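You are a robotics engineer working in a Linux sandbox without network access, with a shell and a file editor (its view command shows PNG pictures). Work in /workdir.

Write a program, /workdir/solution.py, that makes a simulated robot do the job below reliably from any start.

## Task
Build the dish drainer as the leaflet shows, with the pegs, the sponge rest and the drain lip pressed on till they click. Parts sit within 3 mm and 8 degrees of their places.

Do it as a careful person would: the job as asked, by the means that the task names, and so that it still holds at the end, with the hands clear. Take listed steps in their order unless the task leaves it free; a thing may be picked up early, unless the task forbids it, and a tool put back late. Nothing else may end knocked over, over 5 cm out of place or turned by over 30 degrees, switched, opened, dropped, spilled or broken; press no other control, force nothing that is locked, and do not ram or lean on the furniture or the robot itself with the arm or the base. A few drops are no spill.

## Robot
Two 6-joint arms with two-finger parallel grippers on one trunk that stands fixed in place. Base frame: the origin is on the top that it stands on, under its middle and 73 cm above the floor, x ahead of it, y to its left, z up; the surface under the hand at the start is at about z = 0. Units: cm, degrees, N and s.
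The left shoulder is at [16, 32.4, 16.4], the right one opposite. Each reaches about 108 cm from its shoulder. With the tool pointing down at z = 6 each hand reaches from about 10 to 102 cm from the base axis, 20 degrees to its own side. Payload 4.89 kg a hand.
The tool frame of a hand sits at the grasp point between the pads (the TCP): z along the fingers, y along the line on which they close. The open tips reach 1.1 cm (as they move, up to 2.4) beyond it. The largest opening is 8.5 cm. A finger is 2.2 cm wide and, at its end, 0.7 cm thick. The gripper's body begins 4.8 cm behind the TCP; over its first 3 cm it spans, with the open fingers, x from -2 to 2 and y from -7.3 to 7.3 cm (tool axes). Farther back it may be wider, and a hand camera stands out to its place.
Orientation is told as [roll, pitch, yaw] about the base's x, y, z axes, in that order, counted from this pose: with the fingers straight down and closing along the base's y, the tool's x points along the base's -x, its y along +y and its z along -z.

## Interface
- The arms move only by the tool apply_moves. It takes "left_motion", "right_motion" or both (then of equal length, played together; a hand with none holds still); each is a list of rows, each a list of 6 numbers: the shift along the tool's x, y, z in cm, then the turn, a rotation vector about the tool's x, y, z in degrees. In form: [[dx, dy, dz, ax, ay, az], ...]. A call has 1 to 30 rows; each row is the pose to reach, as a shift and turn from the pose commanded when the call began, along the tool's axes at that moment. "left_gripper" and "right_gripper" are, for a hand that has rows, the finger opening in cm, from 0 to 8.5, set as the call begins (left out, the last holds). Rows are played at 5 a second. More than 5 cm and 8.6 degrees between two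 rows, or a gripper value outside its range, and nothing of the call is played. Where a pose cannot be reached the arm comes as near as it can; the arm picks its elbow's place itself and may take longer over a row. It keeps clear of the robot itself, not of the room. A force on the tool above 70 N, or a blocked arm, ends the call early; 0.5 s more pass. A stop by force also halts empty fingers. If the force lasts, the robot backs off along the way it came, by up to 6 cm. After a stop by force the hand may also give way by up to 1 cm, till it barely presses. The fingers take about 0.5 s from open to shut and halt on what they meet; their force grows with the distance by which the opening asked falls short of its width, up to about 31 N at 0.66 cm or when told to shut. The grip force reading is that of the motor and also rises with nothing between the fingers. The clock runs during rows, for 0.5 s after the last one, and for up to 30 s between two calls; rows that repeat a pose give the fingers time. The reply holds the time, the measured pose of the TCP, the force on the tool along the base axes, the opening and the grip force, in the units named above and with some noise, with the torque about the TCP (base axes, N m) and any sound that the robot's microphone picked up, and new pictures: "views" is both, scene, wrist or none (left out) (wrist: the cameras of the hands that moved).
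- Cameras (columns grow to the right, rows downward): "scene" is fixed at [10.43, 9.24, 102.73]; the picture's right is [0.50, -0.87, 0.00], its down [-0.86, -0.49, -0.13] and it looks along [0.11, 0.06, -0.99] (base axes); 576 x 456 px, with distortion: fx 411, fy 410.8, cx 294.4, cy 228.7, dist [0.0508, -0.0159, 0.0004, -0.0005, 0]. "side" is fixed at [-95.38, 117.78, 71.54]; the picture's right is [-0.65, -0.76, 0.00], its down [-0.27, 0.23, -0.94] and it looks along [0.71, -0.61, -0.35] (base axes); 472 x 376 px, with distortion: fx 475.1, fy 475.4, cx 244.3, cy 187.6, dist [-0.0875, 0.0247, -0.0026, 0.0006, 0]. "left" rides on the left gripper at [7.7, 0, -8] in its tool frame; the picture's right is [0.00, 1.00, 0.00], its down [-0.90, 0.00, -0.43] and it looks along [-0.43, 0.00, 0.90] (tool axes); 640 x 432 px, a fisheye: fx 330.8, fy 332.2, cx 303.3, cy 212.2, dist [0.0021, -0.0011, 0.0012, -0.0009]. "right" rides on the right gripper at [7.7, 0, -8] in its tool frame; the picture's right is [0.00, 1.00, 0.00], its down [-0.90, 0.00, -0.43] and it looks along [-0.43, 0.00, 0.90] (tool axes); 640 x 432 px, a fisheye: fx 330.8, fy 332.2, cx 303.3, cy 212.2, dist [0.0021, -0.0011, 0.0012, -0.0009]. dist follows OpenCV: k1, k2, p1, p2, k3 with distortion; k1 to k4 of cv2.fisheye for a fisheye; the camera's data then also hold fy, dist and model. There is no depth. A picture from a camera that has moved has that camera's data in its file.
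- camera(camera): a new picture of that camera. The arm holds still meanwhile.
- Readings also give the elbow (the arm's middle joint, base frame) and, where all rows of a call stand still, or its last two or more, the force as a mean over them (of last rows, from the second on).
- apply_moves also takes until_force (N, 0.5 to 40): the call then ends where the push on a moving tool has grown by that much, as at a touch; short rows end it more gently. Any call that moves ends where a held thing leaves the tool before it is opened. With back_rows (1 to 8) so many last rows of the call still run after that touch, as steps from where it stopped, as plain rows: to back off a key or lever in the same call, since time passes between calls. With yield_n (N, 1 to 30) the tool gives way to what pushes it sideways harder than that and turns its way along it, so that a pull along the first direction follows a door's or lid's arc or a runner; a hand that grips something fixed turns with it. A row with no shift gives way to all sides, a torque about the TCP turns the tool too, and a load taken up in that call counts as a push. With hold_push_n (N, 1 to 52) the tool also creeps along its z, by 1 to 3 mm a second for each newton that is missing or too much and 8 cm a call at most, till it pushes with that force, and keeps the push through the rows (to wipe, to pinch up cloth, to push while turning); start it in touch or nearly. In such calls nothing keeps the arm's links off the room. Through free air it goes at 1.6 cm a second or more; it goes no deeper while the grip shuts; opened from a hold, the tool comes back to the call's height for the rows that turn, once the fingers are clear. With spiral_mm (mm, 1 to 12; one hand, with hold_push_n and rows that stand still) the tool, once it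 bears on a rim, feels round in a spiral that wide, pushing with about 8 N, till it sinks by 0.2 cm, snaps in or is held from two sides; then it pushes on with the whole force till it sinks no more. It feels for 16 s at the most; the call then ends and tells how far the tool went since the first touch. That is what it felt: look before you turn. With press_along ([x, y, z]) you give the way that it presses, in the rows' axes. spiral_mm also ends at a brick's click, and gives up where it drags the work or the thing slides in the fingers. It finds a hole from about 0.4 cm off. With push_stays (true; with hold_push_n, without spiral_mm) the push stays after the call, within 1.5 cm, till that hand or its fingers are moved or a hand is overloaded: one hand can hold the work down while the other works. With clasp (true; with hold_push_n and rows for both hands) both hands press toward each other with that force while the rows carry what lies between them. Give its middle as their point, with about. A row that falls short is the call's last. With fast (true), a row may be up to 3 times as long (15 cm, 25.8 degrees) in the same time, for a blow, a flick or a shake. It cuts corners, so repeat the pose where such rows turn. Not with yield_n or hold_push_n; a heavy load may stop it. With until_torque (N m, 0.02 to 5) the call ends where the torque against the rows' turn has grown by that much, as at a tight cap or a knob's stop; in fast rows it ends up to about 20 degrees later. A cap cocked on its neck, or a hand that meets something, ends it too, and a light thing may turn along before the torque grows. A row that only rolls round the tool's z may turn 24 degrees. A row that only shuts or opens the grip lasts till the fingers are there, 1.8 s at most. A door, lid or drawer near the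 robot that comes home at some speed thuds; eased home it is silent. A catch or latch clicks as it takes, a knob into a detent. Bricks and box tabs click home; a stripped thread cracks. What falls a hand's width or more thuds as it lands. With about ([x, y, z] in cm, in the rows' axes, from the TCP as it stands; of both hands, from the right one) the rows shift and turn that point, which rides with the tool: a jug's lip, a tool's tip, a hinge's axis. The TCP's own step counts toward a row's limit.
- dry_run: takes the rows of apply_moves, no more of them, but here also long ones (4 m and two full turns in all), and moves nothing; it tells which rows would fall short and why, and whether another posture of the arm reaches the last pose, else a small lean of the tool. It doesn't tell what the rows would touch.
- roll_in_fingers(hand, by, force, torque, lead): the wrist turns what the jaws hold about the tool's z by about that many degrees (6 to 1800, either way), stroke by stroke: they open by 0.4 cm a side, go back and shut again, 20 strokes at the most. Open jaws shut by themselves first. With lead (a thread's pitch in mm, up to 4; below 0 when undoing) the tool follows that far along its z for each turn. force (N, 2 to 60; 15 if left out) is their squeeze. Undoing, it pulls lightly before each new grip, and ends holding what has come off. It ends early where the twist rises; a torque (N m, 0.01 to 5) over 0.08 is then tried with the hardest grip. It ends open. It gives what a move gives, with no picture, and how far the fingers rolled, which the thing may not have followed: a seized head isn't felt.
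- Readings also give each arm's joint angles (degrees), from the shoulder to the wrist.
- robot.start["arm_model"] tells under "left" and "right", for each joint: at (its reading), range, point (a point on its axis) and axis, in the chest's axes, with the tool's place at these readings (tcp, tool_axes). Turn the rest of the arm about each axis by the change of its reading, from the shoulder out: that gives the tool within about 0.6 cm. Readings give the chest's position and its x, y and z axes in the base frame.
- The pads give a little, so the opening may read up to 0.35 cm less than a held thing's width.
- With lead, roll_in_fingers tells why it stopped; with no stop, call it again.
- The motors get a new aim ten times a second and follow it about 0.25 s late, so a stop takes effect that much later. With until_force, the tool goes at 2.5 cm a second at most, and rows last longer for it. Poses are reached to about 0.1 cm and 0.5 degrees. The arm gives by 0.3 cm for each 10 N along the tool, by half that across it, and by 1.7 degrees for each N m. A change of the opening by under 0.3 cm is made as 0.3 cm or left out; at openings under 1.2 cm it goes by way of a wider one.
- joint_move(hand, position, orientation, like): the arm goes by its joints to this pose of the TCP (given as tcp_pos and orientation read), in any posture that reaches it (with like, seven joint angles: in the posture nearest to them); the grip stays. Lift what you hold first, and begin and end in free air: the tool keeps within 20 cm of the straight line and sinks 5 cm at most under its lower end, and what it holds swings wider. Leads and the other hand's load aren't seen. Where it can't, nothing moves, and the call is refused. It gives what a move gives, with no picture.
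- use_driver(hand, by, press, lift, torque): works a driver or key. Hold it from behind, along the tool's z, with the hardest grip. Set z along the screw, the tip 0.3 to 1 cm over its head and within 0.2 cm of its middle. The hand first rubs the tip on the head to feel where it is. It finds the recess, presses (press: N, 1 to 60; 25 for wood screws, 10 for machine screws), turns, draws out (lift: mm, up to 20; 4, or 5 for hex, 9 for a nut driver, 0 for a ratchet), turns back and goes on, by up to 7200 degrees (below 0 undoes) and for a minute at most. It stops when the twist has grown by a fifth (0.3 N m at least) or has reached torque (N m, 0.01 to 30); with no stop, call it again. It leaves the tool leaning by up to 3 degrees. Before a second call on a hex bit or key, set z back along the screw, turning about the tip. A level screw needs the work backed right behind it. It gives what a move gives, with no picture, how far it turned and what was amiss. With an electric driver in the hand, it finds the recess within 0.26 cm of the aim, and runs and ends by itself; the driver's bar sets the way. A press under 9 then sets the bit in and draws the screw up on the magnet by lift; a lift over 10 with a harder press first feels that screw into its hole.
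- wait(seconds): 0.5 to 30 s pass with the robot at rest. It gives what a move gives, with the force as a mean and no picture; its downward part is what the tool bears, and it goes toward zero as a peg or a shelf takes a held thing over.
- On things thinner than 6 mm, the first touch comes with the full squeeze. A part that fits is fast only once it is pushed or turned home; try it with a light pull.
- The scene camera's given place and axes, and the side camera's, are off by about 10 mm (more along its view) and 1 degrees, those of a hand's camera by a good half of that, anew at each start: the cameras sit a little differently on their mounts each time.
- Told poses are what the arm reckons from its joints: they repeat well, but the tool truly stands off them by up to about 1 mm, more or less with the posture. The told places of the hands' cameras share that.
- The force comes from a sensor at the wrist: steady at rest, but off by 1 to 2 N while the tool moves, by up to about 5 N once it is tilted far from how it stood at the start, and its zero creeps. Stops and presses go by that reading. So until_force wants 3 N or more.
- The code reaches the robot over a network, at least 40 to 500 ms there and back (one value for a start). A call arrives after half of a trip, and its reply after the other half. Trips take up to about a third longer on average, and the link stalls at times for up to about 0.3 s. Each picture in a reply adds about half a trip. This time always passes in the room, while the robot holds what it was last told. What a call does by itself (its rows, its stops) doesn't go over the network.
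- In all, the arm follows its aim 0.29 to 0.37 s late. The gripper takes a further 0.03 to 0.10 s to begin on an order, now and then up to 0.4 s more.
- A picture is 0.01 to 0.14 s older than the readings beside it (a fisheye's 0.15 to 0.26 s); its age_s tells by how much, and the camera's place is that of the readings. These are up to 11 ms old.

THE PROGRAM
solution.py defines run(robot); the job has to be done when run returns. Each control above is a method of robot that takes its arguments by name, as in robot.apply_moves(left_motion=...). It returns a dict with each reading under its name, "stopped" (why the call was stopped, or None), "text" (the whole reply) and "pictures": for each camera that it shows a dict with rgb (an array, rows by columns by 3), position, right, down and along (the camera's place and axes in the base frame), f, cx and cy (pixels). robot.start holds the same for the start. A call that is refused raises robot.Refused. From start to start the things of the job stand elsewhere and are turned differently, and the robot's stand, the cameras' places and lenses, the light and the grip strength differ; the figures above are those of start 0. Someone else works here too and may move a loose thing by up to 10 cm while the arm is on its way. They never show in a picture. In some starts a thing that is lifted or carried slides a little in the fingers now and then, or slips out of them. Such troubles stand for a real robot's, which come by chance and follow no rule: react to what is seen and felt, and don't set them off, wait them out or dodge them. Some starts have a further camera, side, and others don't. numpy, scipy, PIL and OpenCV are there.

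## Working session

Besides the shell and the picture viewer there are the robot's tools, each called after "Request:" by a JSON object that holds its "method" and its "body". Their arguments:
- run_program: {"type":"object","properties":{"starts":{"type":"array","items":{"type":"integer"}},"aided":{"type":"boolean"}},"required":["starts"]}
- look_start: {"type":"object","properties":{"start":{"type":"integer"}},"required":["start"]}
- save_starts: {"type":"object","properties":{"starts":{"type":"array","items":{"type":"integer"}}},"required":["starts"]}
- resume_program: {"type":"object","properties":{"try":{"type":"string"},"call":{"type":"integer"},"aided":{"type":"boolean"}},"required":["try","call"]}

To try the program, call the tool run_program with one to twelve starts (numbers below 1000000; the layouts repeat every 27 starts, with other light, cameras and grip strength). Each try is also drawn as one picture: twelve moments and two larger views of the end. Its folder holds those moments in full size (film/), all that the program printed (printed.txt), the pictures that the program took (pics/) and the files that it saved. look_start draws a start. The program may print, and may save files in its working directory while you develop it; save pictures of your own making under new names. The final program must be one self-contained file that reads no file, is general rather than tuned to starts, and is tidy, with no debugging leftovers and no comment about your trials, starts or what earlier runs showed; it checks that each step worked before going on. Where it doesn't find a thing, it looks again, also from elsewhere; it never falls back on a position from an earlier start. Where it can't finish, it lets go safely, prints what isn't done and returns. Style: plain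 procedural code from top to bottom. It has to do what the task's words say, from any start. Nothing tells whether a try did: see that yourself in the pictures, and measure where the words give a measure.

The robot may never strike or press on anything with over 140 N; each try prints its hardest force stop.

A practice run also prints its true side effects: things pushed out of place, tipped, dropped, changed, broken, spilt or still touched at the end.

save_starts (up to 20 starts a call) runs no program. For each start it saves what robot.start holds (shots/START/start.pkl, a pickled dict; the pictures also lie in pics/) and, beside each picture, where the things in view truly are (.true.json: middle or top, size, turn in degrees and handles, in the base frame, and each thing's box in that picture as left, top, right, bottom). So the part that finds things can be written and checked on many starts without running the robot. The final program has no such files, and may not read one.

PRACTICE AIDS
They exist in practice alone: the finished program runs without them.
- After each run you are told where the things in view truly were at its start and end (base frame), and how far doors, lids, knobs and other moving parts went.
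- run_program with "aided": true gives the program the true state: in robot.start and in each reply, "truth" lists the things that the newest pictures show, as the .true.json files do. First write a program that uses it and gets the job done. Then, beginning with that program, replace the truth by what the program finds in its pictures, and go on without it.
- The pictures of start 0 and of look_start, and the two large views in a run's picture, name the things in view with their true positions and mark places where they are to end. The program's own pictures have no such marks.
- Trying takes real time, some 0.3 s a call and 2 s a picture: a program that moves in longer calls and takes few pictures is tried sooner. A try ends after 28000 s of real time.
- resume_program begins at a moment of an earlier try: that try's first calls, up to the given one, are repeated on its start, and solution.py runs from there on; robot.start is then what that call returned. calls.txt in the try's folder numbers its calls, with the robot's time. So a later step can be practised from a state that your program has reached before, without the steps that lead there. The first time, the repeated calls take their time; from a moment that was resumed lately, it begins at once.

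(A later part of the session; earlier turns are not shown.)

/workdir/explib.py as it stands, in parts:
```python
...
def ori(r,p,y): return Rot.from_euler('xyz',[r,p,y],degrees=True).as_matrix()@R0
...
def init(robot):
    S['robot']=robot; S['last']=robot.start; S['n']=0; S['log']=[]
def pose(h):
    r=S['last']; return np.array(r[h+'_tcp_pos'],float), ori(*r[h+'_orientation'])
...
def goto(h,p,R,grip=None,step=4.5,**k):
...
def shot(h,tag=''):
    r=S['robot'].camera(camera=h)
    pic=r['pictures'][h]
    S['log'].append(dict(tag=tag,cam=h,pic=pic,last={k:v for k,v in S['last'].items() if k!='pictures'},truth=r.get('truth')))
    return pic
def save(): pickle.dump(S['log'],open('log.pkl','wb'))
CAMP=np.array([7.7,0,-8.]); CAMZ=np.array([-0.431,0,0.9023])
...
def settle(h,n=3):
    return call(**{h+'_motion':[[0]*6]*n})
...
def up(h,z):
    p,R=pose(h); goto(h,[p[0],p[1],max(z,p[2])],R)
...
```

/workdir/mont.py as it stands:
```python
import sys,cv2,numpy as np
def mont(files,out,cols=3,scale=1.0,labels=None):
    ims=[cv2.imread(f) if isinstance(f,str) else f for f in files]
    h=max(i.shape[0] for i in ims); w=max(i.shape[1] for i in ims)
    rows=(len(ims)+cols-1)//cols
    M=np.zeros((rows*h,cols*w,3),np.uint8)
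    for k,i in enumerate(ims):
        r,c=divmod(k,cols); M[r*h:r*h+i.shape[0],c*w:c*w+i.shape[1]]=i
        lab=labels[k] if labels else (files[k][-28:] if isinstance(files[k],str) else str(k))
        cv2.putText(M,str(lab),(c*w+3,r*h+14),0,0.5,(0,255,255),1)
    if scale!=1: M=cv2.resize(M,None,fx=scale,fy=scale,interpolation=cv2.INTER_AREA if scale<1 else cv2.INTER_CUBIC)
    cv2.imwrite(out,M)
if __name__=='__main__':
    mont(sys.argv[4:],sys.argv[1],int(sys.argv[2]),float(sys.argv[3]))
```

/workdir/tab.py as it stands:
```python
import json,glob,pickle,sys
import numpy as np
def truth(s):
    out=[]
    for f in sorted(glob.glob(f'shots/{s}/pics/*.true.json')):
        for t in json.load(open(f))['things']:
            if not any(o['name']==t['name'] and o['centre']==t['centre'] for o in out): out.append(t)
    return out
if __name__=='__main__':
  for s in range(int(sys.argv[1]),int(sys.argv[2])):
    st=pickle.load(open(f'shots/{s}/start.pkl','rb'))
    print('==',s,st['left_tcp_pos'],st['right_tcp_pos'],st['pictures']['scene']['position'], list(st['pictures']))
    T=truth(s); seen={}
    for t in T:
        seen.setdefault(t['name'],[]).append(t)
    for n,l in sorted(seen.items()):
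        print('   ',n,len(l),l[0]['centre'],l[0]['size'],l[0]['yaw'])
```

```bash
cd /workdir; cut -c1-700 runs/005*/printed.txt
```

```text
{'stopped': None, 'text': 'every row is in reach', 'every row is in reach': '', 'pictures': {}}
z 1.5 yaw -30 rows 2.. = 27,26.5.. right hand would fall short: row 5, 6, 7, 8, 9, 10, 11, 12, 13, 14, 15, 16, 17, 18, 19, 20, 21, 22, 23, 24, 25, 26, 27, 28, 29, 30 (row 5: the arm would meet the robot's body; short by 0.3 cm and 0.0 degrees; no clear posture reaches the last pose from here)
z 1.5 yaw 60 rows 2.. = 27,26.5.. right hand would fall short: row 5, 6, 7, 8, 9, 10, 11, 12, 13, 14, 15, 16, 17, 18, 19, 20, 21, 22, 23, 24, 25, 26, 27, 28, 29, 30 (row 5: the arm would meet the robot's body; short by 0.3 cm and 0.0 degrees; no clear posture reaches the last pose from here)
z 1.5 yaw 140 rows 2.. = 27,26.5.. right hand would fall short: row 5, 6, 7, 8, 9, 10, 11, 12, 13, 14, 15, 16, 17, 18, 19, 20, 21, 22, 23, 24, 25, 26, 27, 28, 29, 30 (row 5: the arm would meet the robot's body; short by 0.3 cm and 0.0 degrees; no clear posture reaches the last pose from here)
z 1.5 yaw -120 rows 2.. = 27,26.5.. right hand would fall short: row 5, 6, 7, 8, 9, 10, 11, 12, 13, 14, 15, 16, 17, 18, 19, 20, 21, 22, 23, 24, 25, 26, 27, 28, 29, 30 (row 5: the arm would meet the robot's body; short by 0.3 cm and 0.0 degrees; no clear posture reaches the last pose from here)
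z 6 yaw -30 rows 2.. = 27,26.5.. right hand would fall short: row 11, 12, 13, 14, 15, 16, 17, 18, 19, 20, 21, 22, 23, 24, 25, 26, 27, 28, 29, 30 (row 11: the arm would meet the robot's body; short by 0.4 cm and 0.0 degrees; no clear posture reaches the last pose from here)
z 6 yaw 60 rows 2.. = 27,26.5.. right hand would fall short: row 14, 15, 16, 17, 18, 19, 20, 21, 22, 23, 24, 25, 26, 27, 28, 29, 30 (row 14: the arm would meet the robot's body; short by 0.6 cm and 0.0 degrees; no clear posture reaches the last pose from here)
z 6 yaw 140 rows 2.. = 27,26.5.. right hand would fall short: row 12, 13, 14, 15, 16, 17, 18, 19, 20, 21, 22, 23, 24, 25, 26, 27, 28, 29, 30 (row 12: joint 6 at its end (1 is at the shoulder); short by 0.7 cm and 0.0 degrees; no clear posture reaches the last pose from here)
z 6 yaw -120 rows 2.. = 27,26.5.. right hand would fall short: row 14, 15, 16, 17, 18, 19, 20, 21, 22, 23, 24, 25, 26, 27, 28, 29, 30 (row 14: the arm would meet the robot's body; short by 0.6 cm and 0.0 degrees; no clear posture reaches the last pose from here)
z 10 yaw -30 rows 2.. = 27,26.5.. right hand would fall short: row 13, 14, 15, 16, 17, 18, 19, 20, 21, 22, 23, 24, 25, 26, 27, 28, 29, 30 (row 13: the arm would meet the robot's body; short by 0.5 cm and 0.0 degrees; no clear posture reaches the last pose from here)
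z 10 yaw 60 rows 2.. = 27,26.5.. right hand would fall short: row 15, 16, 17, 18, 19, 20, 21, 22, 23, 24, 25, 26, 27, 28, 29, 30 (row 15: the arm would meet the robot's body; short by 0.6 cm and 0.0 degrees; no clear posture reaches the last pose from here)
z 10 yaw 140 rows 2.. = 27,26.5.. right hand would fall short: row 12, 13, 14, 15, 16, 17, 18, 19, 20, 21, 22, 23, 24, 25, 26, 27, 28, 29, 30 (row 12: joint 6 at its end (1 is at the shoulder); short by 0.6 cm and 0.0 degrees; no clear posture reaches the last pose from here; it does with the tool turned by [-23.0, 19.0, 0.0] degrees about the base axes)
z 10 yaw -120 rows 2.. = 27,26.5.. right hand would fall short: row 15, 16, 17, 18, 19, 20, 21, 22, 23, 24, 25, 26, 27, 28, 29, 30 (row 15: the arm would meet the robot's body; short by 0.6 cm and 0.0 degrees; no clear posture reaches the last pose from here)
z 15 yaw -30 rows 2.. = 27,26.5.. right hand would fall short: row 20, 21, 22, 23, 24, 25, 26, 27, 28, 29, 30 (row 20: the arm would meet the robot's body; short by 0.7 cm and 0.0 degrees; no clear posture reaches the last pose from here; it does with the tool turned by [-26.0, 15.0, 0.0] degrees about the base axes)
z 15 yaw 60 rows 2.. = 27,26.5.. right hand would fall short: row 15, 16, 17, 18, 19, 20, 21, 22, 23, 24, 25, 26, 27, 28, 29, 30 (row 15: the arm would meet the robot's body; short by 0.3 cm and 0.0 degrees; no clear posture reaches the last pose from here)
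z 15 yaw 140 rows 2.. = 27,26.5.. right hand would fall short: row 12, 13, 14, 15, 16, 17, 18, 19, 20, 21, 22, 23, 24, 25, 26, 27, 28, 29, 30 (row 12: joint 6 at its end (1 is at the shoulder); short by 0.6 cm and 0.0 degrees; no clear posture reaches the last pose from here; it does with the tool turned by [-11.0, 10.0, 0.0] degrees about the base axes)
z 15 yaw -120 rows 2.. = 27,26.5.. right hand would fall short: row 15, 16, 17, 18, 19, 20, 21, 22, 23, 24, 25, 26, 27, 28, 29, 30 (row 15: the arm would meet the robot's body; short by 0.3 cm and 0.0 degrees; no clear posture reaches the last pose from here)
z 22 yaw -30 rows 2.. = 27,26.5.. right hand would fall short: row 24, 25, 26, 27, 28, 29, 30 (row 24: the arm would meet the robot's body; short by 0.4 cm and 0.0 degrees; no clear posture reaches the last pose from here; it does with the tool turned by [-13.0, 8.0, 0.0] degrees about the base axes)
z 22 yaw 60 rows 2.. = 27,26.5.. right hand would fall short: row 21, 22, 23, 24, 25, 26, 27, 28, 29, 30 (row 21: the arm would meet the robot's body; short by 0.7 cm and 0.0 degrees; no clear posture reaches the last pose from here; it does with the tool turned by [-26.0, 15.0, 0.0] degrees about the base axes)
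z 22 yaw 140 rows 2.. = 27,26.5.. right hand would fall short: row 12, 13, 14, 15, 16, 17, 18, 19, 20, 21, 22, 23, 24, 25, 26, 27, 28, 29, 30 (row 12: joint 6 at its end (1 is at the shoulder); short by 0.6 cm and 0.0 degrees; no clear posture reaches the last pose from here; it does with the tool turned by [-11.0, 10.0, 0.0] degrees about the base axes)
z 22 yaw -120 rows 2.. = 27,26.5.. right hand would fall short: row 21, 22, 23, 24, 25, 26, 27, 28, 29, 30 (row 21: the arm would meet the robot's body; short by 0.7 cm and 0.0 degrees; no clear posture reaches the last pose from here; it does with the tool turned by [15.0, 26.0, 0.0] degrees about the base axes)
z 30 yaw -30 rows 2.. = 27,26.5.. right hand would fall short: row 27, 28, 29, 30 (row 27: the arm would meet the robot's body; short by 0.8 cm and 0.0 degrees; no clear posture reaches the last pose from here; it does with the tool turned by [-13.0, 8.0, 0.0] degrees about the base axes)
z 30 yaw 60 rows 2.. = 27,26.5.. right hand would fall short: row 27, 28, 29, 30 (row 27: the arm would meet the robot's body; short by 0.8 cm and 0.0 degrees; no clear posture reaches the last pose from here; it does with the tool turned by [-13.0, 8.0, 0.0] degrees about the base axes)
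z 30 yaw 140 rows 2.. = 27,26.5.. right hand would fall short: row 12, 13, 14, 15, 16, 17, 18, 19, 20, 21, 22, 23, 24, 25, 26, 27, 28, 29, 30 (row 12: joint 6 at its end (1 is at the shoulder); short by 0.6 cm and 0.0 degrees; no clear posture reaches the last pose from here; it does with the tool turned by [-15.0, -1.0, 0.0] degrees about the base axes)
z 30 yaw -120 rows 2.. = 27,26.5.. right hand would fall short: row 27, 28, 29, 30 (row 27: the arm would meet the robot's body; short by 0.8 cm and 0.0 degrees; no clear posture reaches the last pose from here; it does with the tool turned by [8.0, 13.0, 0.0] degrees about the base axes)
mast z 2 yaw 0 right hand would fall short: row 16, 17, 18, 19, 20, 21, 22, 23, 24, 25 (row 16: the arm would meet the robot's body; short by 1.1 cm and 0.0 degrees; no clear posture reaches the last pose from here)
mast z 2 yaw 90 right hand would fall short: row 15, 16, 17, 18, 19, 20, 21, 22, 23, 24, 25 (row 15: the arm would meet the robot's body; short by 0.6 cm and 0.0 degrees; no clear posture reaches the last pose from here)
mast z 2 yaw -90 right hand would fall short: row 15, 16, 17, 18, 19, 20, 21, 22, 23, 24, 25 (row 15: the arm would meet the robot's body; short by 0.6 cm and 0.0 degrees; no clear posture reaches the last pose from here)
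mast z 2 yaw 170 right hand would fall short: row 19, 20, 21, 22, 23, 24, 25 (row 19: the arm would meet the robot's body; short by 0.7 cm and 0.0 degrees; no clear posture reaches the last pose from here)
mast z 10 yaw 0 right hand would fall short: row 18, 19, 20, 21, 22, 23, 24, 25 (row 18: the arm would meet the robot's body; short by 1.2 cm and 0.0 degrees; no clear posture reaches the last pose from here; it does with the tool turned by [-21.0, 21.0, 0.0] degrees about the base axes)
mast z 10 yaw 90 right hand would fall short: row 18, 19, 20, 21, 22, 23, 24, 25 (row 18: the arm would meet the robot's body; short by 0.5 cm and 0.0 degrees; no clear posture reaches the last pose from here)
mast z 10 yaw -90 right hand would fall short: row 18, 19, 20, 21, 22, 23, 24, 25 (row 18: the arm would meet the robot's body; short by 0.5 cm and 0.0 degrees; no clear posture reaches the last pose from here)
mast z 10 yaw 170 right hand would fall short: row 21, 22, 23, 24, 25 (row 21: the arm would meet the robot's body; short by 0.5 cm and 0.0 degrees; no clear posture reaches the last pose from here; it does with the tool turned by [-17.0, 25.0, 0.0] degrees about the base axes)
mast z 20 yaw 0 right hand would fall short: row 20, 21, 22, 23, 24, 25 (row 20: the arm would meet the robot's body; short by 0.7 cm and 0.0 degrees; no clear posture reaches the last pose from here; it does with the tool turned by [-30.0, 0.0, 0.0] degrees about the base axes)
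mast z 20 yaw 90 right hand would fall short: row 21, 22, 23, 24, 25 (row 21: the arm would meet the robot's body; short by 1.1 cm and 0.0 degrees; no clear posture reaches the last pose from here)
mast z 20 yaw -90 right hand would fall short: row 21, 22, 23, 24, 25 (row 21: the arm would meet the robot's body; short by 1.1 cm and 0.0 degrees; no clear posture reaches the last pose from here)
mast z 20 yaw 170 right hand would fall short: row 24, 25 (row 24: the arm would meet the robot's body; short by 1.0 cm and 0.0 degrees; no clear posture reaches the last pose from here; it does with the tool turned by [-9.0, 12.0, 0.0] degrees about the base axes)
far z 2 right hand would fall short: row 17, 18, 19 (row 17: joint 3 at its end (1 is at the shoulder); short by 0.8 cm and 0.0 degrees; no clear posture reaches the last pose from here; it does with the tool turned by [0.0, -30.0, 0.0] degrees about the base axes)
far z 10 right hand would fall short: row 16, 17, 18, 19 (row 16: joint 3 at its end (1 is at the shoulder); short by 1.1 cm and 0.0 degrees; no clear posture reaches the last pose from here; it does with the tool turned by [0.0, -30.0, 0.0] degrees about the base axes)
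far z 20 right hand would fall short: row 13, 14, 15, 16, 17, 18, 19 (row 13: joint 3 at its end (1 is at the shoulder); short by 1.1 cm and 0.0 degrees; no clear posture reaches the last pose from here; it does with the tool turned by [0.0, -30.0, 0.0] degrees about the base axes)
far z 30 right hand would fall short: row 8, 9, 10, 11, 12, 13, 14, 15, 16, 17, 18, 19 (row 8: joint 3 at its end (1 is at the shoulder); short by 0.4 cm and 0.0 degrees; no clear posture reaches the last pose from here)
```

```bash
cd /workdir; cat > lay.py <<'E'
from tab import truth
import numpy as np
F={'L':np.array([6,42.]),'R':np.array([6,-42.])}
def layout(s):
    T={}
    for k in (s,s+27):
        try:
            for t in truth(k):
                if not any(o['centre']==t['centre'] for o in T.get(t['name'],[])): T.setdefault(t['name'],[]).append(t)
        except Exception: pass
    return T
if __name__=='__main__':
  for s in range(27):
    T=layout(s); b=T['drainer base'][0]; a=np.radians(b['yaw']); M=np.array([[np.cos(a),-np.sin(a)],[np.sin(a),np.cos(a)]])
    W=lambda u,v: np.array(b['centre'][:2])+M@[u,v]
    out=f'{s:2d} '
    def rr(ps): 
        return '/'.join('%2.0f-%2.0f'%(min(np.linalg.norm(p-F[h]) for p in ps),max(np.linalg.norm(p-F[h]) for p in ps)) if len(ps)>1 else '%2.0f'%np.linalg.norm(ps[0]-F[h]) for h in 'LR')
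    for n,pl in (('drain lip',[W(-8.6,-8.5)]),('sponge rest',[W(12.4,-4.5)]),('cutlery holder',[W(12.4,5.2)]),('cutlery divider',[W(12.4,5.2)]),('plate hoop',[W(u,1.5) for u in (-13.7,-3.5)]),('bottle peg',[W(u,v) for u in (.35,5.85) for v in (4.5,-4)])):
        pk=[np.array(t['centre'][:2]) for t in T[n]]
        out+=f"| {n.split()[1][:4]} {rr(pk)}>{rr(pl)}"+('M%.0f'%min(np.linalg.norm(p) for p in pk+pl) if min(np.linalg.norm(p) for p in pk+pl)<15 else '')+' '
    print(out)
E
python3 lay.py
```

```text
 0 | lip 43/65>32/52M14 | rest 52/46>33/66 | hold 59/26>25/74 | divi 61/33>25/74 | hoop 20-26/90-101>22-24/60-63 | peg 29-33/91-101>20-29/60-70 
 1 | lip 67/20>25/68 | rest 56/47>44/50 | hold 32/54>50/55 | divi 67/43>50/55 | hoop 26-28/84-95>30-36/67-77 | peg 35-36/87-97>34-44/56-65 
 2 | lip 114/40>73/17 | rest 99/20>88/31 | hold 110/51>84/38 | divi 103/32>84/38 | hoop 39-50/43-50>63-71/27-28 | peg 40-50/50-57>73-82/24-34 
 3 | lip 99/23>55/36 | rest 97/43>76/26 | hold 58/26>79/35 | divi 94/30>79/35 | hoop 25-33/53-64>53-62/39-46 | peg 33-39/52-63>64-72/29-39 
 4 | lip 82/15>34/55 | rest 67/22>51/34 | hold 72/34>58/32 | divi 82/26>58/32 | hoop 22-26/70-80>40-45/48-58 | peg 31-34/72-82>43-53/38-45 
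 5 | lip 86/36>50/54 | rest 71/14>38/48 | hold 71/36>46/39M13 | divi 74/20>46/39M13 | hoop 24-28/69-80>52-60/43-47 | peg 33-36/71-82>42-52/39-48 
 6 | lip 81/19>47/40 | rest 80/29>58/51 | hold 71/41>52/59 | divi 66-66/32-32>52/59 | hoop 20-24/68-78>36-42/50-51 | peg 29-32/68-79>43-53/47-56 
 7 | lip 70/22>35/50M14 | rest 55/35>38/62 | hold 61/46>31/70 | divi 67/38>31/70 | hoop 21-27/84-95>26-26/58-61 | peg 30-34/82-93>25-35/57-67 
 8 | lip 86/16>47/66 | rest 69/27>37/53 | hold 63/44>46/44 | divi 76/35>46/44 | hoop 31-33/71-81>51-58/54-61 | peg 40-42/69-79>41-51/47-57 
 9 | lip 90/38>44/42 | rest 77/15>66/23 | hold 65/47>69/29 | divi 86/25>69/29 | hoop 20-27/62-73>45-53/40-50 | peg 29-33/63-74>54-63/29-38 
10 | lip 97-97/45-45>44/43 | rest 91/29>65/25 | hold 58/54>68/32 | divi 80/32>68/32 | hoop 30-39/62-70>43-52/42-51 | peg 35-44/69-76>54-62/31-40 
11 | lip 84/28>51/49 | rest 73/25>49/36M15 | hold 76/35>59/26 | divi 88/38>59/26 | hoop 20-25/65-76>59-63/38-45 | peg 29-32/65-76>51-60/30-40 
12 | lip 76/20>47/38 | rest 84/42>65/35 | hold 86/16>63/44 | divi 79/30>63/44 | hoop 28-35/67-76>39-48/44-49 | peg 35-42/73-81>51-59/36-46 
13 | lip 54/43>28/74 | rest 47/40>21/63 | hold 67/48>31/54 | divi 68/37>31/54 | hoop 19-20/84-94>32-38/63-68 | peg 28-28/89-98>23-33/56-66 
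14 | lip 82/19>59/35 | rest 57/47>39/53 | hold 72/28>34/52 | divi 87/36>34/52 | hoop 15-25/63-73>50-60/26-37 | peg 20-28/68-77>40-49/40-47M14 
15 | lip 80/21>33/52 | rest 68/39>55/31 | hold 70/24>58/33 | divi 79/36>58/33 | hoop 30-34/74-84>34-42/47-58 | peg 39-42/78-88>43-52/37-44 
16 | lip 70/15>27/64 | rest 57/33>47/45 | hold 64/41>52/49 | divi 73/32>52/49 | hoop 21-23/78-88>31-37/62-71 | peg 30-32/81-91>37-46/51-59 
17 | lip 92/39>46/40M15 | rest 64/39>52/51 | hold 59/29>46/59 | divi 76/45>46/59 | hoop 19-25/70-80>35-38/50-51M13 | peg 27-32/73-83>38-48/46-56 
18 | lip 49/49>24/73 | rest 54/57>20/65 | hold 43/47>29/55M14 | divi 69/37>29/55M14 | hoop 20-25/84-94>29-35/62-66 | peg 28-32/83-94>20-30/57-66 
19 | lip 61/24>51/42 | rest 55/56>33/62 | hold 70/40>26/62 | divi 74/26>26/62 | hoop 25-27/77-88>41-51/35-46 | peg 34-35/77-87>32-41/50-55 
20 | lip 75/16>43/45 | rest 68/41>50/58 | hold 54/33>43/66 | divi 75/26>43/66 | hoop 17-25/66-77>32-36/54-56 | peg 25-31/70-80>35-45/52-62 
21 | lip 55/60>59/39 | rest 86/55>37/52 | hold 83/14>37/48M13 | divi 78/27>37/48M13 | hoop 34-37/73-83>52-63/28-36 | peg 43-45/76-86>43-49/38-47M14 
22 | lip 66/20>28/74 | rest 78/32>29/57 | hold 57/46>38/50 | divi 64/38>38/50 | hoop 29-30/87-97>35-39/64-72 | peg 38-39/90-100>28-37/55-65 
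23 | lip 74/20>36/59 | rest 66/18>46/39M14 | hold 84/47>55/34 | divi 79/35>55/34 | hoop 28-32/73-83>46-46/50-60 | peg 37-40/77-87>42-52/40-49 
24 | lip 73/53>38/63 | rest 59/26>31/54 | hold 72/24>41/44M12 | divi 66/36>41/44M12 | hoop 19-23/67-77>43-49/52-57 | peg 28-31/66-77>34-44/46-56 
25 | lip 84/18>43/43 | rest 84/41>64/31 | hold 75/29>64/40 | divi 89/29>64/40 | hoop 20-23/66-77>38-48/46-53 | peg 29-31/64-75>52-58/35-46 
26 | lip 62/22>68/43 | rest 48/38>54/60 | hold 82/21>45/58 | divi 84/37>45/58 | hoop 27-33/68-78>58-65/33-43 | peg 35-40/72-81>49-60/46-54 
```

```bash
cd /workdir; cat explib.py - > solution.py <<'E'
def run(robot):
    init(robot)
    up('left',38); up('right',38)
    order=['left','right'] if pose('left')[0][1]+pose('right')[0][1]<0 else ['right','left']
    for h in order:
        goto(h,[38,(45 if h=='left' else -45),42],ori(0,0,0))
    R=ori(0,28,0)
    for h,ys in (('right',(-45,-15)),('left',(38,8))):
        for y in ys:
            goto(h,np.array([37,y,52])-R@CAMP,R); settle(h,1); shot(h,'survey')
        if h=='right': goto(h,[38,-45,42],ori(0,0,0))
    save()
E
```

```text
(no output)
```

Request:
{"method": "run_program", "body": {"starts": [0,1,2,3,4,5,6,7,9,10,11,12], "aided": true}}

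```text
start 0: the program ran to its end; ended at 22 s after 17 calls; force stops 0; side effects: none; picture: runs/006_start0/film.png
truly, at the start (base frame, cm): drainer base middle [16.5, 20.5, 1.5], turned 15.0 degrees; plate hoop middle [27.6, 56.2, 4.8], turned -100.0 degrees; plate hoop middle [27.0, 52.7, 4.8], turned -100.0 degrees; plate hoop middle [26.4, 49.1, 4.8], turned -100.0 degrees; plate hoop middle [25.8, 45.6, 4.8], turned -100.0 degrees; cutlery holder middle [11.6, -16.8, 4.3], turned 92.0 degrees; cutlery divider middle [25.8, -16.0, 5.4], turned -110.0 degrees; bottle peg middle [36.5, 54.7, 6.3], turned 80.0 degrees; bottle peg middle [35.9, 51.1, 6.3], turned 80.0 degrees; bottle peg middle [35.3, 47.6, 6.3], turned 80.0 degrees; bottle peg middle [34.6, 44.0, 6.3], turned 80.0 degrees; sponge rest middle [30.7, -3.4, 1.4], turned 148.0 degrees; drain lip middle [39.2, 14.3, 0.8], turned -82.0 degrees; packing block middle [29.2, 50.5, 1.6], turned -100.0 degrees; drainer leaflet middle [55.3, 16.8, 13.3], turned -86.0 degrees; filter housing middle [29.0, 74.9, 6.2], turned 90.0 degrees
truly, at the end (base frame, cm): drainer base middle [16.5, 20.5, 1.5], turned 15.0 degrees; plate hoop middle [27.6, 56.2, 4.8], turned -100.0 degrees; plate hoop middle [27.0, 52.7, 4.8], turned -100.0 degrees; plate hoop middle [26.4, 49.1, 4.8], turned -100.0 degrees; plate hoop middle [25.8, 45.6, 4.8], turned -100.0 degrees; cutlery holder middle [11.6, -16.8, 4.3], turned 92.0 degrees; cutlery divider middle [25.8, -16.0, 5.4], turned -110.0 degrees; bottle peg middle [36.5, 54.7, 6.3], turned 80.0 degrees; bottle peg middle [35.9, 51.1, 6.3], turned 80.0 degrees; bottle peg middle [35.3, 47.6, 6.3], turned 80.0 degrees; bottle peg middle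 [34.6, 44.0, 6.3], turned 80.0 degrees; sponge rest middle [30.7, -3.4, 1.4], turned 148.0 degrees; drain lip middle [39.2, 14.3, 0.8], turned -82.0 degrees; drainer leaflet middle [55.3, 16.8, 13.3], turned -86.0 degrees

start 1: the program ran to its end; ended at 25 s after 17 calls; force stops 0; side effects: none; picture: runs/006_start1/film.png
truly, at the start (base frame, cm): drainer base middle [31.9, 15.8, 1.5], turned -89.0 degrees; plate hoop middle [32.7, 49.0, 4.8], turned -95.0 degrees; plate hoop middle [32.4, 45.4, 4.8], turned -95.0 degrees; plate hoop middle [32.1, 41.8, 4.8], turned -95.0 degrees; plate hoop middle [31.8, 38.2, 4.8], turned -95.0 degrees; cutlery holder middle [13.5, 11.0, 4.3], turned 23.0 degrees; cutlery divider middle [39.7, -15.8, 5.4], turned -57.0 degrees; bottle peg middle [41.7, 48.2, 6.3], turned 85.0 degrees; bottle peg middle [41.4, 44.6, 6.3], turned 85.0 degrees; bottle peg middle [41.1, 41.0, 6.3], turned 85.0 degrees; bottle peg middle [40.8, 37.4, 6.3], turned 85.0 degrees; sponge rest middle [35.8, -5.1, 1.4], turned -85.0 degrees; drain lip middle [15.5, -24.0, 0.8], turned -164.0 degrees; filter housing middle [34.0, 87.5, 6.2], turned 90.0 degrees; drainer leaflet middle [56.2, 10.4, 13.3], turned -91.0 degrees; filter housing middle [34.0, 78.7, 6.2], turned 90.0 degrees
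truly, at the end (base frame, cm): drainer base middle [31.9, 15.8, 1.5], turned -89.0 degrees; plate hoop middle [32.7, 49.0, 4.8], turned -95.0 degrees; plate hoop middle [32.4, 45.4, 4.8], turned -95.0 degrees; plate hoop middle [32.1, 41.8, 4.8], turned -95.0 degrees; plate hoop middle [31.8, 38.2, 4.8], turned -95.0 degrees; cutlery holder middle [13.5, 11.0, 4.3], turned 23.0 degrees; cutlery divider middle [39.7, -15.8, 5.4], turned -57.0 degrees; bottle peg middle [41.7, 48.2, 6.3], turned 85.0 degrees; bottle peg middle [41.4, 44.6, 6.3], turned 85.0 degrees; bottle peg middle [41.1, 41.0, 6.3], turned 85.0 degrees; bottle peg middle [40.8, 37.4, 6.3], turned 85.0 degrees; sponge rest middle [35.8, -5.1, 1.4], turned -85.0 degrees; drain lip middle [15.5, -24.0, 0.8], turned -164.0 degrees; drainer leaflet middle [56.2, 10.4, 13.3], turned -91.0 degrees

start 2: the program ran to its end; ended at 27 s after 17 calls; force stops 0; side effects: none; picture: runs/006_start2/film.png
truly, at the start (base frame, cm): drainer base middle [30.2, -29.1, 1.5], turned -41.0 degrees; plate hoop middle [20.7, 6.0, 4.8], turned -65.0 degrees; plate hoop middle [22.3, 2.7, 4.8], turned -65.0 degrees; plate hoop middle [23.8, -0.5, 4.8], turned -65.0 degrees; plate hoop middle [25.3, -3.8, 4.8], turned -65.0 degrees; cutlery holder middle [55.1, -56.3, 4.3], turned -45.0 degrees; cutlery divider middle [34.1, -56.6, 5.4], turned -68.0 degrees; bottle peg middle [28.9, 9.8, 6.3], turned 115.0 degrees; bottle peg middle [30.4, 6.5, 6.3], turned 115.0 degrees; bottle peg middle [31.9, 3.3, 6.3], turned 115.0 degrees; bottle peg middle [33.5, 0.0, 6.3], turned 115.0 degrees; sponge rest middle [19.5, -56.3, 1.4], turned 126.0 degrees; drain lip middle [37.8, -67.0, 0.8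], turned -107.0 degrees; drainer leaflet middle [59.7, -27.6, 13.3], turned -91.0 degrees; packing block middle [25.3, 2.2, 1.6], turned -65.0 degrees; filter housing middle [34.0, 29.9, 6.2], turned 90.0 degrees
truly, at the end (base frame, cm): drainer base middle [30.2, -29.1, 1.5], turned -41.0 degrees; plate hoop middle [20.7, 6.0, 4.8], turned -65.0 degrees; plate hoop middle [22.3, 2.7, 4.8], turned -65.0 degrees; plate hoop middle [23.8, -0.5, 4.8], turned -65.0 degrees; plate hoop middle [25.3, -3.8, 4.8], turned -65.0 degrees; cutlery holder middle [55.1, -56.3, 4.3], turned -45.0 degrees; cutlery divider middle [34.1, -56.6, 5.4], turned -68.0 degrees; bottle peg middle [28.9, 9.8, 6.3], turned 115.0 degrees; bottle peg middle [30.4, 6.5, 6.3], turned 115.0 degrees; bottle peg middle [31.9, 3.3, 6.3], turned 115.0 degrees; bottle peg middle [33.5, 0.0, 6.3], turned 115.0 degrees; sponge rest middle [19.5, -56.3, 1.4], turned 126.0 degrees; drain lip middle [37.8, -67.0, 0.8], turned -107.0 degrees; filter housing middle [34.0, 29.9, 6.2], turned 90.0 degrees; slotted block middle [34.1, -56.6, 1.2], turned -68.0 degrees; packing block middle [25.3, 2.2, 1.6], turned -65.0 degrees

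start 3: the program ran to its end; ended at 21 s after 17 calls; force stops 0; side effects: none; picture: runs/006_start3/film.png
truly, at the start (base frame, cm): drainer base middle [32.3, -17.6, 1.5], turned -84.0 degrees; plate hoop middle [19.3, 20.5, 4.8], turned -114.0 degrees; plate hoop middle [17.8, 17.2, 4.8], turned -114.0 degrees; plate hoop middle [16.4, 13.9, 4.8], turned -114.0 degrees; plate hoop middle [14.9, 10.6, 4.8], turned -114.0 degrees; cutlery holder middle [8.1, -15.9, 4.3], turned -175.0 degrees; cutlery divider middle [35.2, -46.9, 5.4], turned -80.0 degrees; bottle peg middle [27.5, 16.8, 6.3], turned 66.0 degrees; bottle peg middle [26.1, 13.5, 6.3], turned 66.0 degrees; bottle peg middle [24.6, 10.2, 6.3], turned 66.0 degrees; bottle peg middle [23.2, 6.9, 6.3], turned 66.0 degrees; sponge rest middle [49.3, -44.5, 1.4], turned 7.0 degrees; drain lip middle [24.2, -55.3, 0.8], turned -89.0 degrees; drainer leaflet middle [60.1, -5.4, 13.3], turned -91.0 degrees; slotted block middle [35.2, -46.9, 1.2], turned -80.0 degrees
truly, at the end (base frame, cm): drainer base middle [32.3, -17.6, 1.5], turned -84.0 degrees; plate hoop middle [19.3, 20.5, 4.8], turned -114.0 degrees; plate hoop middle [17.8, 17.2, 4.8], turned -114.0 degrees; plate hoop middle [16.4, 13.9, 4.8], turned -114.0 degrees; plate hoop middle [14.9, 10.6, 4.8], turned -114.0 degrees; cutlery holder middle [8.1, -15.9, 4.3], turned -175.0 degrees; cutlery divider middle [35.2, -46.9, 5.4], turned -80.0 degrees; bottle peg middle [27.5, 16.8, 6.3], turned 66.0 degrees; bottle peg middle [26.1, 13.5, 6.3], turned 66.0 degrees; bottle peg middle [24.6, 10.2, 6.3], turned 66.0 degrees; bottle peg middle [23.2, 6.9, 6.3], turned 66.0 degrees; sponge rest middle [49.3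, -44.5, 1.4], turned 7.0 degrees; drain lip middle [24.2, -55.3, 0.8], turned -89.0 degrees; drainer leaflet middle [60.1, -5.4, 13.3], turned -91.0 degrees; slotted block middle [35.2, -46.9, 1.2], turned -80.0 degrees

start 4: the program ran to its end; ended at 20 s after 17 calls; force stops 0; side effects: none; picture: runs/006_start4/film.png
truly, at the start (base frame, cm): drainer base middle [22.5, -0.6, 1.5], turned -120.0 degrees; plate hoop middle [26.8, 35.6, 4.8], turned -97.0 degrees; plate hoop middle [26.3, 32.0, 4.8], turned -97.0 degrees; plate hoop middle [25.9, 28.4, 4.8], turned -97.0 degrees; plate hoop middle [25.4, 24.9, 4.8], turned -97.0 degrees; cutlery holder middle [34.5, -23.7, 4.3], turned -98.0 degrees; cutlery divider middle [31.8, -36.2, 5.4], turned -88.0 degrees; bottle peg middle [35.7, 34.5, 6.3], turned 83.0 degrees; bottle peg middle [35.3, 30.9, 6.3], turned 83.0 degrees; bottle peg middle [34.8, 27.3, 6.3], turned 83.0 degrees; bottle peg middle [34.4, 23.7, 6.3], turned 83.0 degrees; sponge rest middle [18.1, -24.2, 1.4], turned -97.0 degrees; drain lip middle [20.8, -39.1, 0.8], turned -80.0 degrees; drainer leaflet middle [53.9, 8.9, 13.3], turned -97.0 degrees; packing block middle [28.7, 29.9, 1.6], turned -97.0 degrees; slotted block middle [31.8, -36.2, 1.2], turned -88.0 degrees
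truly, at the end (base frame, cm): drainer base middle [22.5, -0.6, 1.5], turned -120.0 degrees; plate hoop middle [26.8, 35.6, 4.8], turned -97.0 degrees; plate hoop middle [26.3, 32.0, 4.8], turned -97.0 degrees; plate hoop middle [25.9, 28.4, 4.8], turned -97.0 degrees; plate hoop middle [25.4, 24.9, 4.8], turned -97.0 degrees; cutlery holder middle [34.5, -23.7, 4.3], turned -98.0 degrees; cutlery divider middle [31.8, -36.2, 5.4], turned -88.0 degrees; bottle peg middle [35.7, 34.5, 6.3], turned 83.0 degrees; bottle peg middle [35.3, 30.9, 6.3], turned 83.0 degrees; bottle peg middle [34.8, 27.3, 6.3], turned 83.0 degrees; bottle peg middle [34.4, 23.7, 6.3], turned 83.0 degrees; sponge rest middle [18.1, -24.2, 1.4], turned -97.0 degrees; drain lip middle [20.8, -39.1, 0.8], turned -80.0 degrees; drainer leaflet middle [53.9, 8.9, 13.3], turned -97.0 degrees; slotted block middle [31.8, -36.2, 1.2], turned -88.0 degrees

start 5: the program ran to its end; ended at 22 s after 17 calls; force stops 0; side effects: none; picture: runs/006_start5/film.png
truly, at the start (base frame, cm): drainer base middle [25.6, -2.7, 1.5], turned 162.0 degrees; plate hoop middle [28.8, 34.5, 4.8], turned -98.0 degrees; plate hoop middle [28.3, 31.0, 4.8], turned -98.0 degrees; plate hoop middle [27.8, 27.4, 4.8], turned -98.0 degrees; plate hoop middle [27.3, 23.8, 4.8], turned -98.0 degrees; cutlery holder middle [36.2, -22.8, 4.3], turned 128.0 degrees; cutlery divider middle [22.0, -30.1, 5.4], turned -75.0 degrees; bottle peg middle [37.7, 33.3, 6.3], turned 82.0 degrees; bottle peg middle [37.2, 29.7, 6.3], turned 82.0 degrees; bottle peg middle [36.7, 26.2, 6.3], turned 82.0 degrees; bottle peg middle [36.2, 22.6, 6.3], turned 82.0 degrees; sponge rest middle [10.1, -28.6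, 1.4], turned 50.0 degrees; drain lip middle [41.2, -36.0, 0.8], turned -18.0 degrees; drainer leaflet middle [56.4, 2.2, 13.3], turned -89.0 degrees; packing block middle [30.6, 28.8, 1.6], turned -98.0 degrees; slotted block middle [22.0, -30.1, 1.2], turned -75.0 degrees
truly, at the end (base frame, cm): drainer base middle [25.6, -2.7, 1.5], turned 162.0 degrees; plate hoop middle [28.8, 34.5, 4.8], turned -98.0 degrees; plate hoop middle [28.3, 31.0, 4.8], turned -98.0 degrees; plate hoop middle [27.8, 27.4, 4.8], turned -98.0 degrees; plate hoop middle [27.3, 23.8, 4.8], turned -98.0 degrees; cutlery holder middle [36.2, -22.8, 4.3], turned 128.0 degrees; cutlery divider middle [22.0, -30.1, 5.4], turned -75.0 degrees; bottle peg middle [37.7, 33.3, 6.3], turned 82.0 degrees; bottle peg middle [37.2, 29.7, 6.3], turned 82.0 degrees; bottle peg middle [36.7, 26.2, 6.3], turned 82.0 degrees; bottle peg middle [36.2, 22.6, 6.3], turned 82.0 degrees; sponge rest middle [10.1, -28.6, 1.4], turned 50.0 degrees; drain lip middle [41.2, -36.0, 0.8], turned -18.0 degrees; drainer leaflet middle [56.4, 2.2, 13.3], turned -89.0 degrees

start 6: the program ran to its end; ended at 25 s after 17 calls; force stops 0; side effects: none; picture: runs/006_start6/film.png
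truly, at the start (base frame, cm): drainer base middle [29.1, 2.7, 1.5], turned -13.0 degrees; plate hoop middle [24.3, 34.3, 4.8], turned -104.0 degrees; plate hoop middle [23.5, 30.8, 4.8], turned -104.0 degrees; plate hoop middle [22.6, 27.3, 4.8], turned -104.0 degrees; plate hoop middle [21.7, 23.8, 4.8], turned -104.0 degrees; cutlery holder middle [40.6, -19.9, 4.3], turned 128.0 degrees; cutlery divider middle [29.1, -20.0, 5.4], turned -112.0 degrees; bottle peg middle [33.1, 32.1, 6.3], turned 76.0 degrees; bottle peg middle [32.2, 28.6, 6.3], turned 76.0 degrees; bottle peg middle [31.3, 25.1, 6.3], turned 76.0 degrees; bottle peg middle [30.4, 21.6, 6.3], turned 76.0 degrees; sponge rest middle [33.7, -33.1, 1.4], turned 86.0 degrees; drain lip middle [24.7, -36.6, 0.8], turned 79.0 degrees; drainer leaflet middle [60.4, 5.9, 13.3], turned -88.0 degrees; packing block middle [25.5, 28.4, 1.6], turned -104.0 degrees; slotted block middle [29.1, -20.0, 1.2], turned -112.0 degrees
truly, at the end (base frame, cm): drainer base middle [29.1, 2.7, 1.5], turned -13.0 degrees; plate hoop middle [24.3, 34.3, 4.8], turned -104.0 degrees; plate hoop middle [23.5, 30.8, 4.8], turned -104.0 degrees; plate hoop middle [22.6, 27.3, 4.8], turned -104.0 degrees; plate hoop middle [21.7, 23.8, 4.8], turned -104.0 degrees; cutlery holder middle [40.6, -19.9, 4.3], turned 128.0 degrees; cutlery divider middle [29.1, -20.0, 5.4], turned -112.0 degrees; bottle peg middle [33.1, 32.1, 6.3], turned 76.0 degrees; bottle peg middle [32.2, 28.6, 6.3], turned 76.0 degrees; bottle peg middle [31.3, 25.1, 6.3], turned 76.0 degrees; bottle peg middle [30.4, 21.6, 6.3], turned 76.0 degrees; sponge rest middle [33.7, -33.1, 1.4], turned 86.0 degrees; drain lip middle [24.7, -36.6, 0.8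], turned 79.0 degrees; drainer leaflet middle [60.4, 5.9, 13.3], turned -88.0 degrees

start 7: the program ran to its end; ended at 27 s after 17 calls; force stops 0; side effects: none; picture: runs/006_start7/film.png
truly, at the start (base frame, cm): drainer base middle [19.5, 16.8, 1.5], turned 8.0 degrees; plate hoop middle [32.2, 48.8, 4.8], turned -117.0 degrees; plate hoop middle [30.5, 45.6, 4.8], turned -117.0 degrees; plate hoop middle [28.9, 42.3, 4.8], turned -117.0 degrees; plate hoop middle [27.3, 39.1, 4.8], turned -117.0 degrees; cutlery holder middle [38.8, -9.2, 4.3], turned -148.0 degrees; cutlery divider middle [35.1, -17.9, 5.4], turned -105.0 degrees; bottle peg middle [40.2, 44.7, 6.3], turned 63.0 degrees; bottle peg middle [38.6, 41.5, 6.3], turned 63.0 degrees; bottle peg middle [36.9, 38.3, 6.3], turned 63.0 degrees; bottle peg middle [35.3, 35.1, 6.3], turned 63.0 degrees; sponge rest middle [21.3, -11.0, 1.4], turned 141.0 degrees; drain lip middle [21.2, -26.4, 0.8], turned 90.0 degrees; filter housing middle [34.0, 87.5, 6.2], turned 90.0 degrees; filter housing middle [34.0, 78.7, 6.2], turned 90.0 degrees; filter housing middle [34.0, 69.9, 6.2], turned 90.0 degrees
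truly, at the end (base frame, cm): drainer base middle [19.5, 16.8, 1.5], turned 8.0 degrees; plate hoop middle [32.2, 48.8, 4.8], turned -117.0 degrees; plate hoop middle [30.5, 45.6, 4.8], turned -117.0 degrees; plate hoop middle [28.9, 42.3, 4.8], turned -117.0 degrees; plate hoop middle [27.3, 39.1, 4.8], turned -117.0 degrees; cutlery holder middle [38.8, -9.2, 4.3], turned -148.0 degrees; cutlery divider middle [35.1, -17.9, 5.4], turned -105.0 degrees; bottle peg middle [40.2, 44.7, 6.3], turned 63.0 degrees; bottle peg middle [38.6, 41.5, 6.3], turned 63.0 degrees; bottle peg middle [36.9, 38.3, 6.3], turned 63.0 degrees; bottle peg middle [35.3, 35.1, 6.3], turned 63.0 degrees; sponge rest middle [21.3, -11.0, 1.4], turned 141.0 degrees; drain lip middle [21.2, -26.4, 0.8], turned 90.0 degrees; drainer leaflet middle [56.2, 20.0, 13.3], turned -84.0 degrees

start 9: the program ran to its end; ended at 21 s after 17 calls; force stops 0; side effects: none; picture: runs/006_start9/film.png
truly, at the start (base frame, cm): drainer base middle [24.3, -10.7, 1.5], turned -97.0 degrees; plate hoop middle [21.9, 29.4, 4.8], turned -104.0 degrees; plate hoop middle [21.0, 25.9, 4.8], turned -104.0 degrees; plate hoop middle [20.1, 22.4, 4.8], turned -104.0 degrees; plate hoop middle [19.3, 19.0, 4.8], turned -104.0 degrees; cutlery holder middle [41.8, -12.0, 4.3], turned 144.0 degrees; cutlery divider middle [31.3, -40.1, 5.4], turned -89.0 degrees; bottle peg middle [30.6, 27.3, 6.3], turned 76.0 degrees; bottle peg middle [29.7, 23.8, 6.3], turned 76.0 degrees; bottle peg middle [28.9, 20.3, 6.3], turned 76.0 degrees; bottle peg middle [28.0, 16.8, 6.3], turned 76.0 degrees; sponge rest middle [19.3, -34.2, 1.4], turned 93.0 degrees; drain lip middle [44.0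, -39.7, 0.8], turned 62.0 degrees; drainer leaflet middle [60.1, -6.6, 13.3], turned -90.0 degrees; slotted block middle [31.3, -40.1, 1.2], turned -89.0 degrees; packing block middle [23.1, 23.6, 1.6], turned -104.0 degrees
truly, at the end (base frame, cm): drainer base middle [24.3, -10.7, 1.5], turned -97.0 degrees; plate hoop middle [21.9, 29.4, 4.8], turned -104.0 degrees; plate hoop middle [21.0, 25.9, 4.8], turned -104.0 degrees; plate hoop middle [20.1, 22.4, 4.8], turned -104.0 degrees; plate hoop middle [19.3, 19.0, 4.8], turned -104.0 degrees; cutlery holder middle [41.8, -12.0, 4.3], turned 144.0 degrees; cutlery divider middle [31.3, -40.1, 5.4], turned -89.0 degrees; bottle peg middle [30.6, 27.3, 6.3], turned 76.0 degrees; bottle peg middle [29.7, 23.8, 6.3], turned 76.0 degrees; bottle peg middle [28.9, 20.3, 6.3], turned 76.0 degrees; bottle peg middle [28.0, 16.8, 6.3], turned 76.0 degrees; sponge rest middle [19.3, -34.2, 1.4], turned 93.0 degrees; drain lip middle [44.0, -39.7, 0.8], turned 62.0 degrees; drainer leaflet middle [60.1, -6.6, 13.3], turned -90.0 degrees; slotted block middle [31.3, -40.1, 1.2], turned -89.0 degrees

start 10: the program ran to its end; ended at 22 s after 17 calls; force stops 0; side effects: none; picture: runs/006_start10/film.png
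truly, at the start (base frame, cm): drainer base middle [25.5, -9.3, 1.5], turned -91.0 degrees; plate hoop middle [29.6, 23.9, 4.8], turned -70.0 degrees; plate hoop middle [30.8, 20.5, 4.8], turned -70.0 degrees; plate hoop middle [32.1, 17.2, 4.8], turned -70.0 degrees; plate hoop middle [33.3, 13.8, 4.8], turned -70.0 degrees; cutlery holder middle [43.2, -3.0, 4.3], turned 135.0 degrees; cutlery divider middle [36.3, -31.9, 5.4], turned -87.0 degrees; bottle peg middle [38.0, 27.1, 6.3], turned 110.0 degrees; bottle peg middle [39.3, 23.7, 6.3], turned 110.0 degrees; bottle peg middle [40.5, 20.3, 6.3], turned 110.0 degrees; bottle peg middle [41.8, 16.9, 6.3], turned 110.0 degrees; sponge rest middle [35.2, -44.7, 1.4], turned 49.0 degrees; drain lip middle [50.9, -44.1, 0.8], turned 149.0 degrees; drainer leaflet middle [60.7, -8.4, 13.3], turned -89.0 degrees; slotted block middle [36.3, -31.9, 1.2], turned -87.0 degrees; packing block middle [33.8, 19.8, 1.6], turned -70.0 degrees
truly, at the end (base frame, cm): drainer base middle [25.5, -9.3, 1.5], turned -91.0 degrees; plate hoop middle [29.6, 23.9, 4.8], turned -70.0 degrees; plate hoop middle [30.8, 20.5, 4.8], turned -70.0 degrees; plate hoop middle [32.1, 17.2, 4.8], turned -70.0 degrees; plate hoop middle [33.3, 13.8, 4.8], turned -70.0 degrees; cutlery holder middle [43.2, -3.0, 4.3], turned 135.0 degrees; cutlery divider middle [36.3, -31.9, 5.4], turned -87.0 degrees; bottle peg middle [38.0, 27.1, 6.3], turned 110.0 degrees; bottle peg middle [39.3, 23.7, 6.3], turned 110.0 degrees; bottle peg middle [40.5, 20.3, 6.3], turned 110.0 degrees; bottle peg middle [41.8, 16.9, 6.3], turned 110.0 degrees; sponge rest middle [35.2, -44.7, 1.4], turned 49.0 degrees; drain lip middle [50.9, -44.1, 0.8],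 turned 149.0 degrees; packing block middle [33.8, 19.8, 1.6], turned -70.0 degrees; drainer leaflet middle [60.7, -8.4, 13.3], turned -89.0 degrees; slotted block middle [36.3, -31.9, 1.2], turned -87.0 degrees

start 11: the program ran to its end; ended at 19 s after 17 calls; force stops 0; side effects: none; picture: runs/006_start11/film.png
truly, at the start (base frame, cm): drainer base middle [25.5, -10.6, 1.5], turned -176.0 degrees; plate hoop middle [23.2, 32.2, 4.8], turned -107.0 degrees; plate hoop middle [22.1, 28.7, 4.8], turned -107.0 degrees; plate hoop middle [21.1, 25.3, 4.8], turned -107.0 degrees; plate hoop middle [20.1, 21.8, 4.8], turned -107.0 degrees; cutlery holder middle [38.0, -27.4, 4.3], turned 35.0 degrees; cutlery divider middle [43.3, -37.2, 5.4], turned -84.0 degrees; bottle peg middle [31.8, 29.6, 6.3], turned 73.0 degrees; bottle peg middle [30.8, 26.2, 6.3], turned 73.0 degrees; bottle peg middle [29.7, 22.7, 6.3], turned 73.0 degrees; bottle peg middle [28.7, 19.3, 6.3], turned 73.0 degrees; sponge rest middle [26.8, -28.4, 1.4], turned -93.0 degrees; drain lip middle [33.6, -37.1, 0.8], turned 57.0 degrees; drainer leaflet middle [58.7, -4.2, 13.3], turned -93.0 degrees; slotted block middle [43.3, -37.2, 1.2], turned -84.0 degrees
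truly, at the end (base frame, cm): drainer base middle [25.5, -10.6, 1.5], turned -176.0 degrees; plate hoop middle [23.2, 32.2, 4.8], turned -107.0 degrees; plate hoop middle [22.1, 28.7, 4.8], turned -107.0 degrees; plate hoop middle [21.1, 25.3, 4.8], turned -107.0 degrees; plate hoop middle [20.1, 21.8, 4.8], turned -107.0 degrees; cutlery holder middle [38.0, -27.4, 4.3], turned 35.0 degrees; cutlery divider middle [43.3, -37.2, 5.4], turned -84.0 degrees; bottle peg middle [31.8, 29.6, 6.3], turned 73.0 degrees; bottle peg middle [30.8, 26.2, 6.3], turned 73.0 degrees; bottle peg middle [29.7, 22.7, 6.3], turned 73.0 degrees; bottle peg middle [28.7, 19.3, 6.3], turned 73.0 degrees; sponge rest middle [26.8, -28.4, 1.4], turned -93.0 degrees; drain lip middle [33.6, -37.1, 0.8], turned 57.0 degrees; drainer leaflet middle [58.7, -4.2, 13.3], turned -93.0 degrees; slotted block middle [43.3, -37.2, 1.2], turned -84.0 degrees

start 12: the program ran to its end; ended at 24 s after 17 calls; force stops 0; side effects: none; picture: runs/006_start12/film.png
truly, at the start (base frame, cm): drainer base middle [26.7, -5.8, 1.5], turned -50.0 degrees; plate hoop middle [30.8, 29.8, 4.8], turned -77.0 degrees; plate hoop middle [31.6, 26.3, 4.8], turned -77.0 degrees; plate hoop middle [32.4, 22.8, 4.8], turned -77.0 degrees; plate hoop middle [33.2, 19.3, 4.8], turned -77.0 degrees; cutlery holder middle [21.9, -42.3, 4.3], turned 44.0 degrees; cutlery divider middle [33.8, -31.8, 5.4], turned -70.0 degrees; bottle peg middle [39.5, 31.9, 6.3], turned 103.0 degrees; bottle peg middle [40.3, 28.3, 6.3], turned 103.0 degrees; bottle peg middle [41.2, 24.8, 6.3], turned 103.0 degrees; bottle peg middle [42.0, 21.3, 6.3], turned 103.0 degrees; sponge rest middle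 [46.9, -31.2, 1.4], turned 113.0 degrees; drain lip middle [23.4, -31.7, 0.8], turned 23.0 degrees; drainer leaflet middle [59.6, 0.0, 13.3], turned -96.0 degrees; slotted block middle [33.8, -31.8, 1.2], turned -70.0 degrees; packing block middle [34.5, 25.1, 1.6], turned -77.0 degrees
truly, at the end (base frame, cm): drainer base middle [26.7, -5.8, 1.5], turned -50.0 degrees; plate hoop middle [30.8, 29.8, 4.8], turned -77.0 degrees; plate hoop middle [31.6, 26.3, 4.8], turned -77.0 degrees; plate hoop middle [32.4, 22.8, 4.8], turned -77.0 degrees; plate hoop middle [33.2, 19.3, 4.8], turned -77.0 degrees; cutlery holder middle [21.9, -42.3, 4.3], turned 44.0 degrees; cutlery divider middle [33.8, -31.8, 5.4], turned -70.0 degrees; bottle peg middle [39.5, 31.9, 6.3], turned 103.0 degrees; bottle peg middle [40.3, 28.3, 6.3], turned 103.0 degrees; bottle peg middle [41.2, 24.8, 6.3], turned 103.0 degrees; bottle peg middle [42.0, 21.3, 6.3], turned 103.0 degrees; sponge rest middle [46.9, -31.2, 1.4], turned 113.0 degrees; drain lip middle [23.4, -31.7, 0.8], turned 23.0 degrees; drainer leaflet middle [59.6, 0.0, 13.3], turned -96.0 degrees; slotted block middle [33.8, -31.8, 1.2], turned -70.0 degrees; packing block middle [34.5, 25.1, 1.6], turned -77.0 degrees
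```

```bash
cd /workdir; ls runs
```

```text
003_start8
004_start8
005_start8
006_start0
006_start1
006_start10
006_start11
006_start12
006_start2
006_start3
006_start4
006_start5
006_start6
006_start7
006_start9
```

```bash
cd /workdir; python3 - <<'E'
import pickle
from mont import mont
ims=[]
for s in (0,2,5):
    L=pickle.load(open(f'runs/006_start{s}/log.pkl','rb'))
    ims+=[l['pic']['rgb'][:,:,::-1] for l in L]
mont(ims,'v/a.png',4,.78)
E
```

```text
(no output)
```

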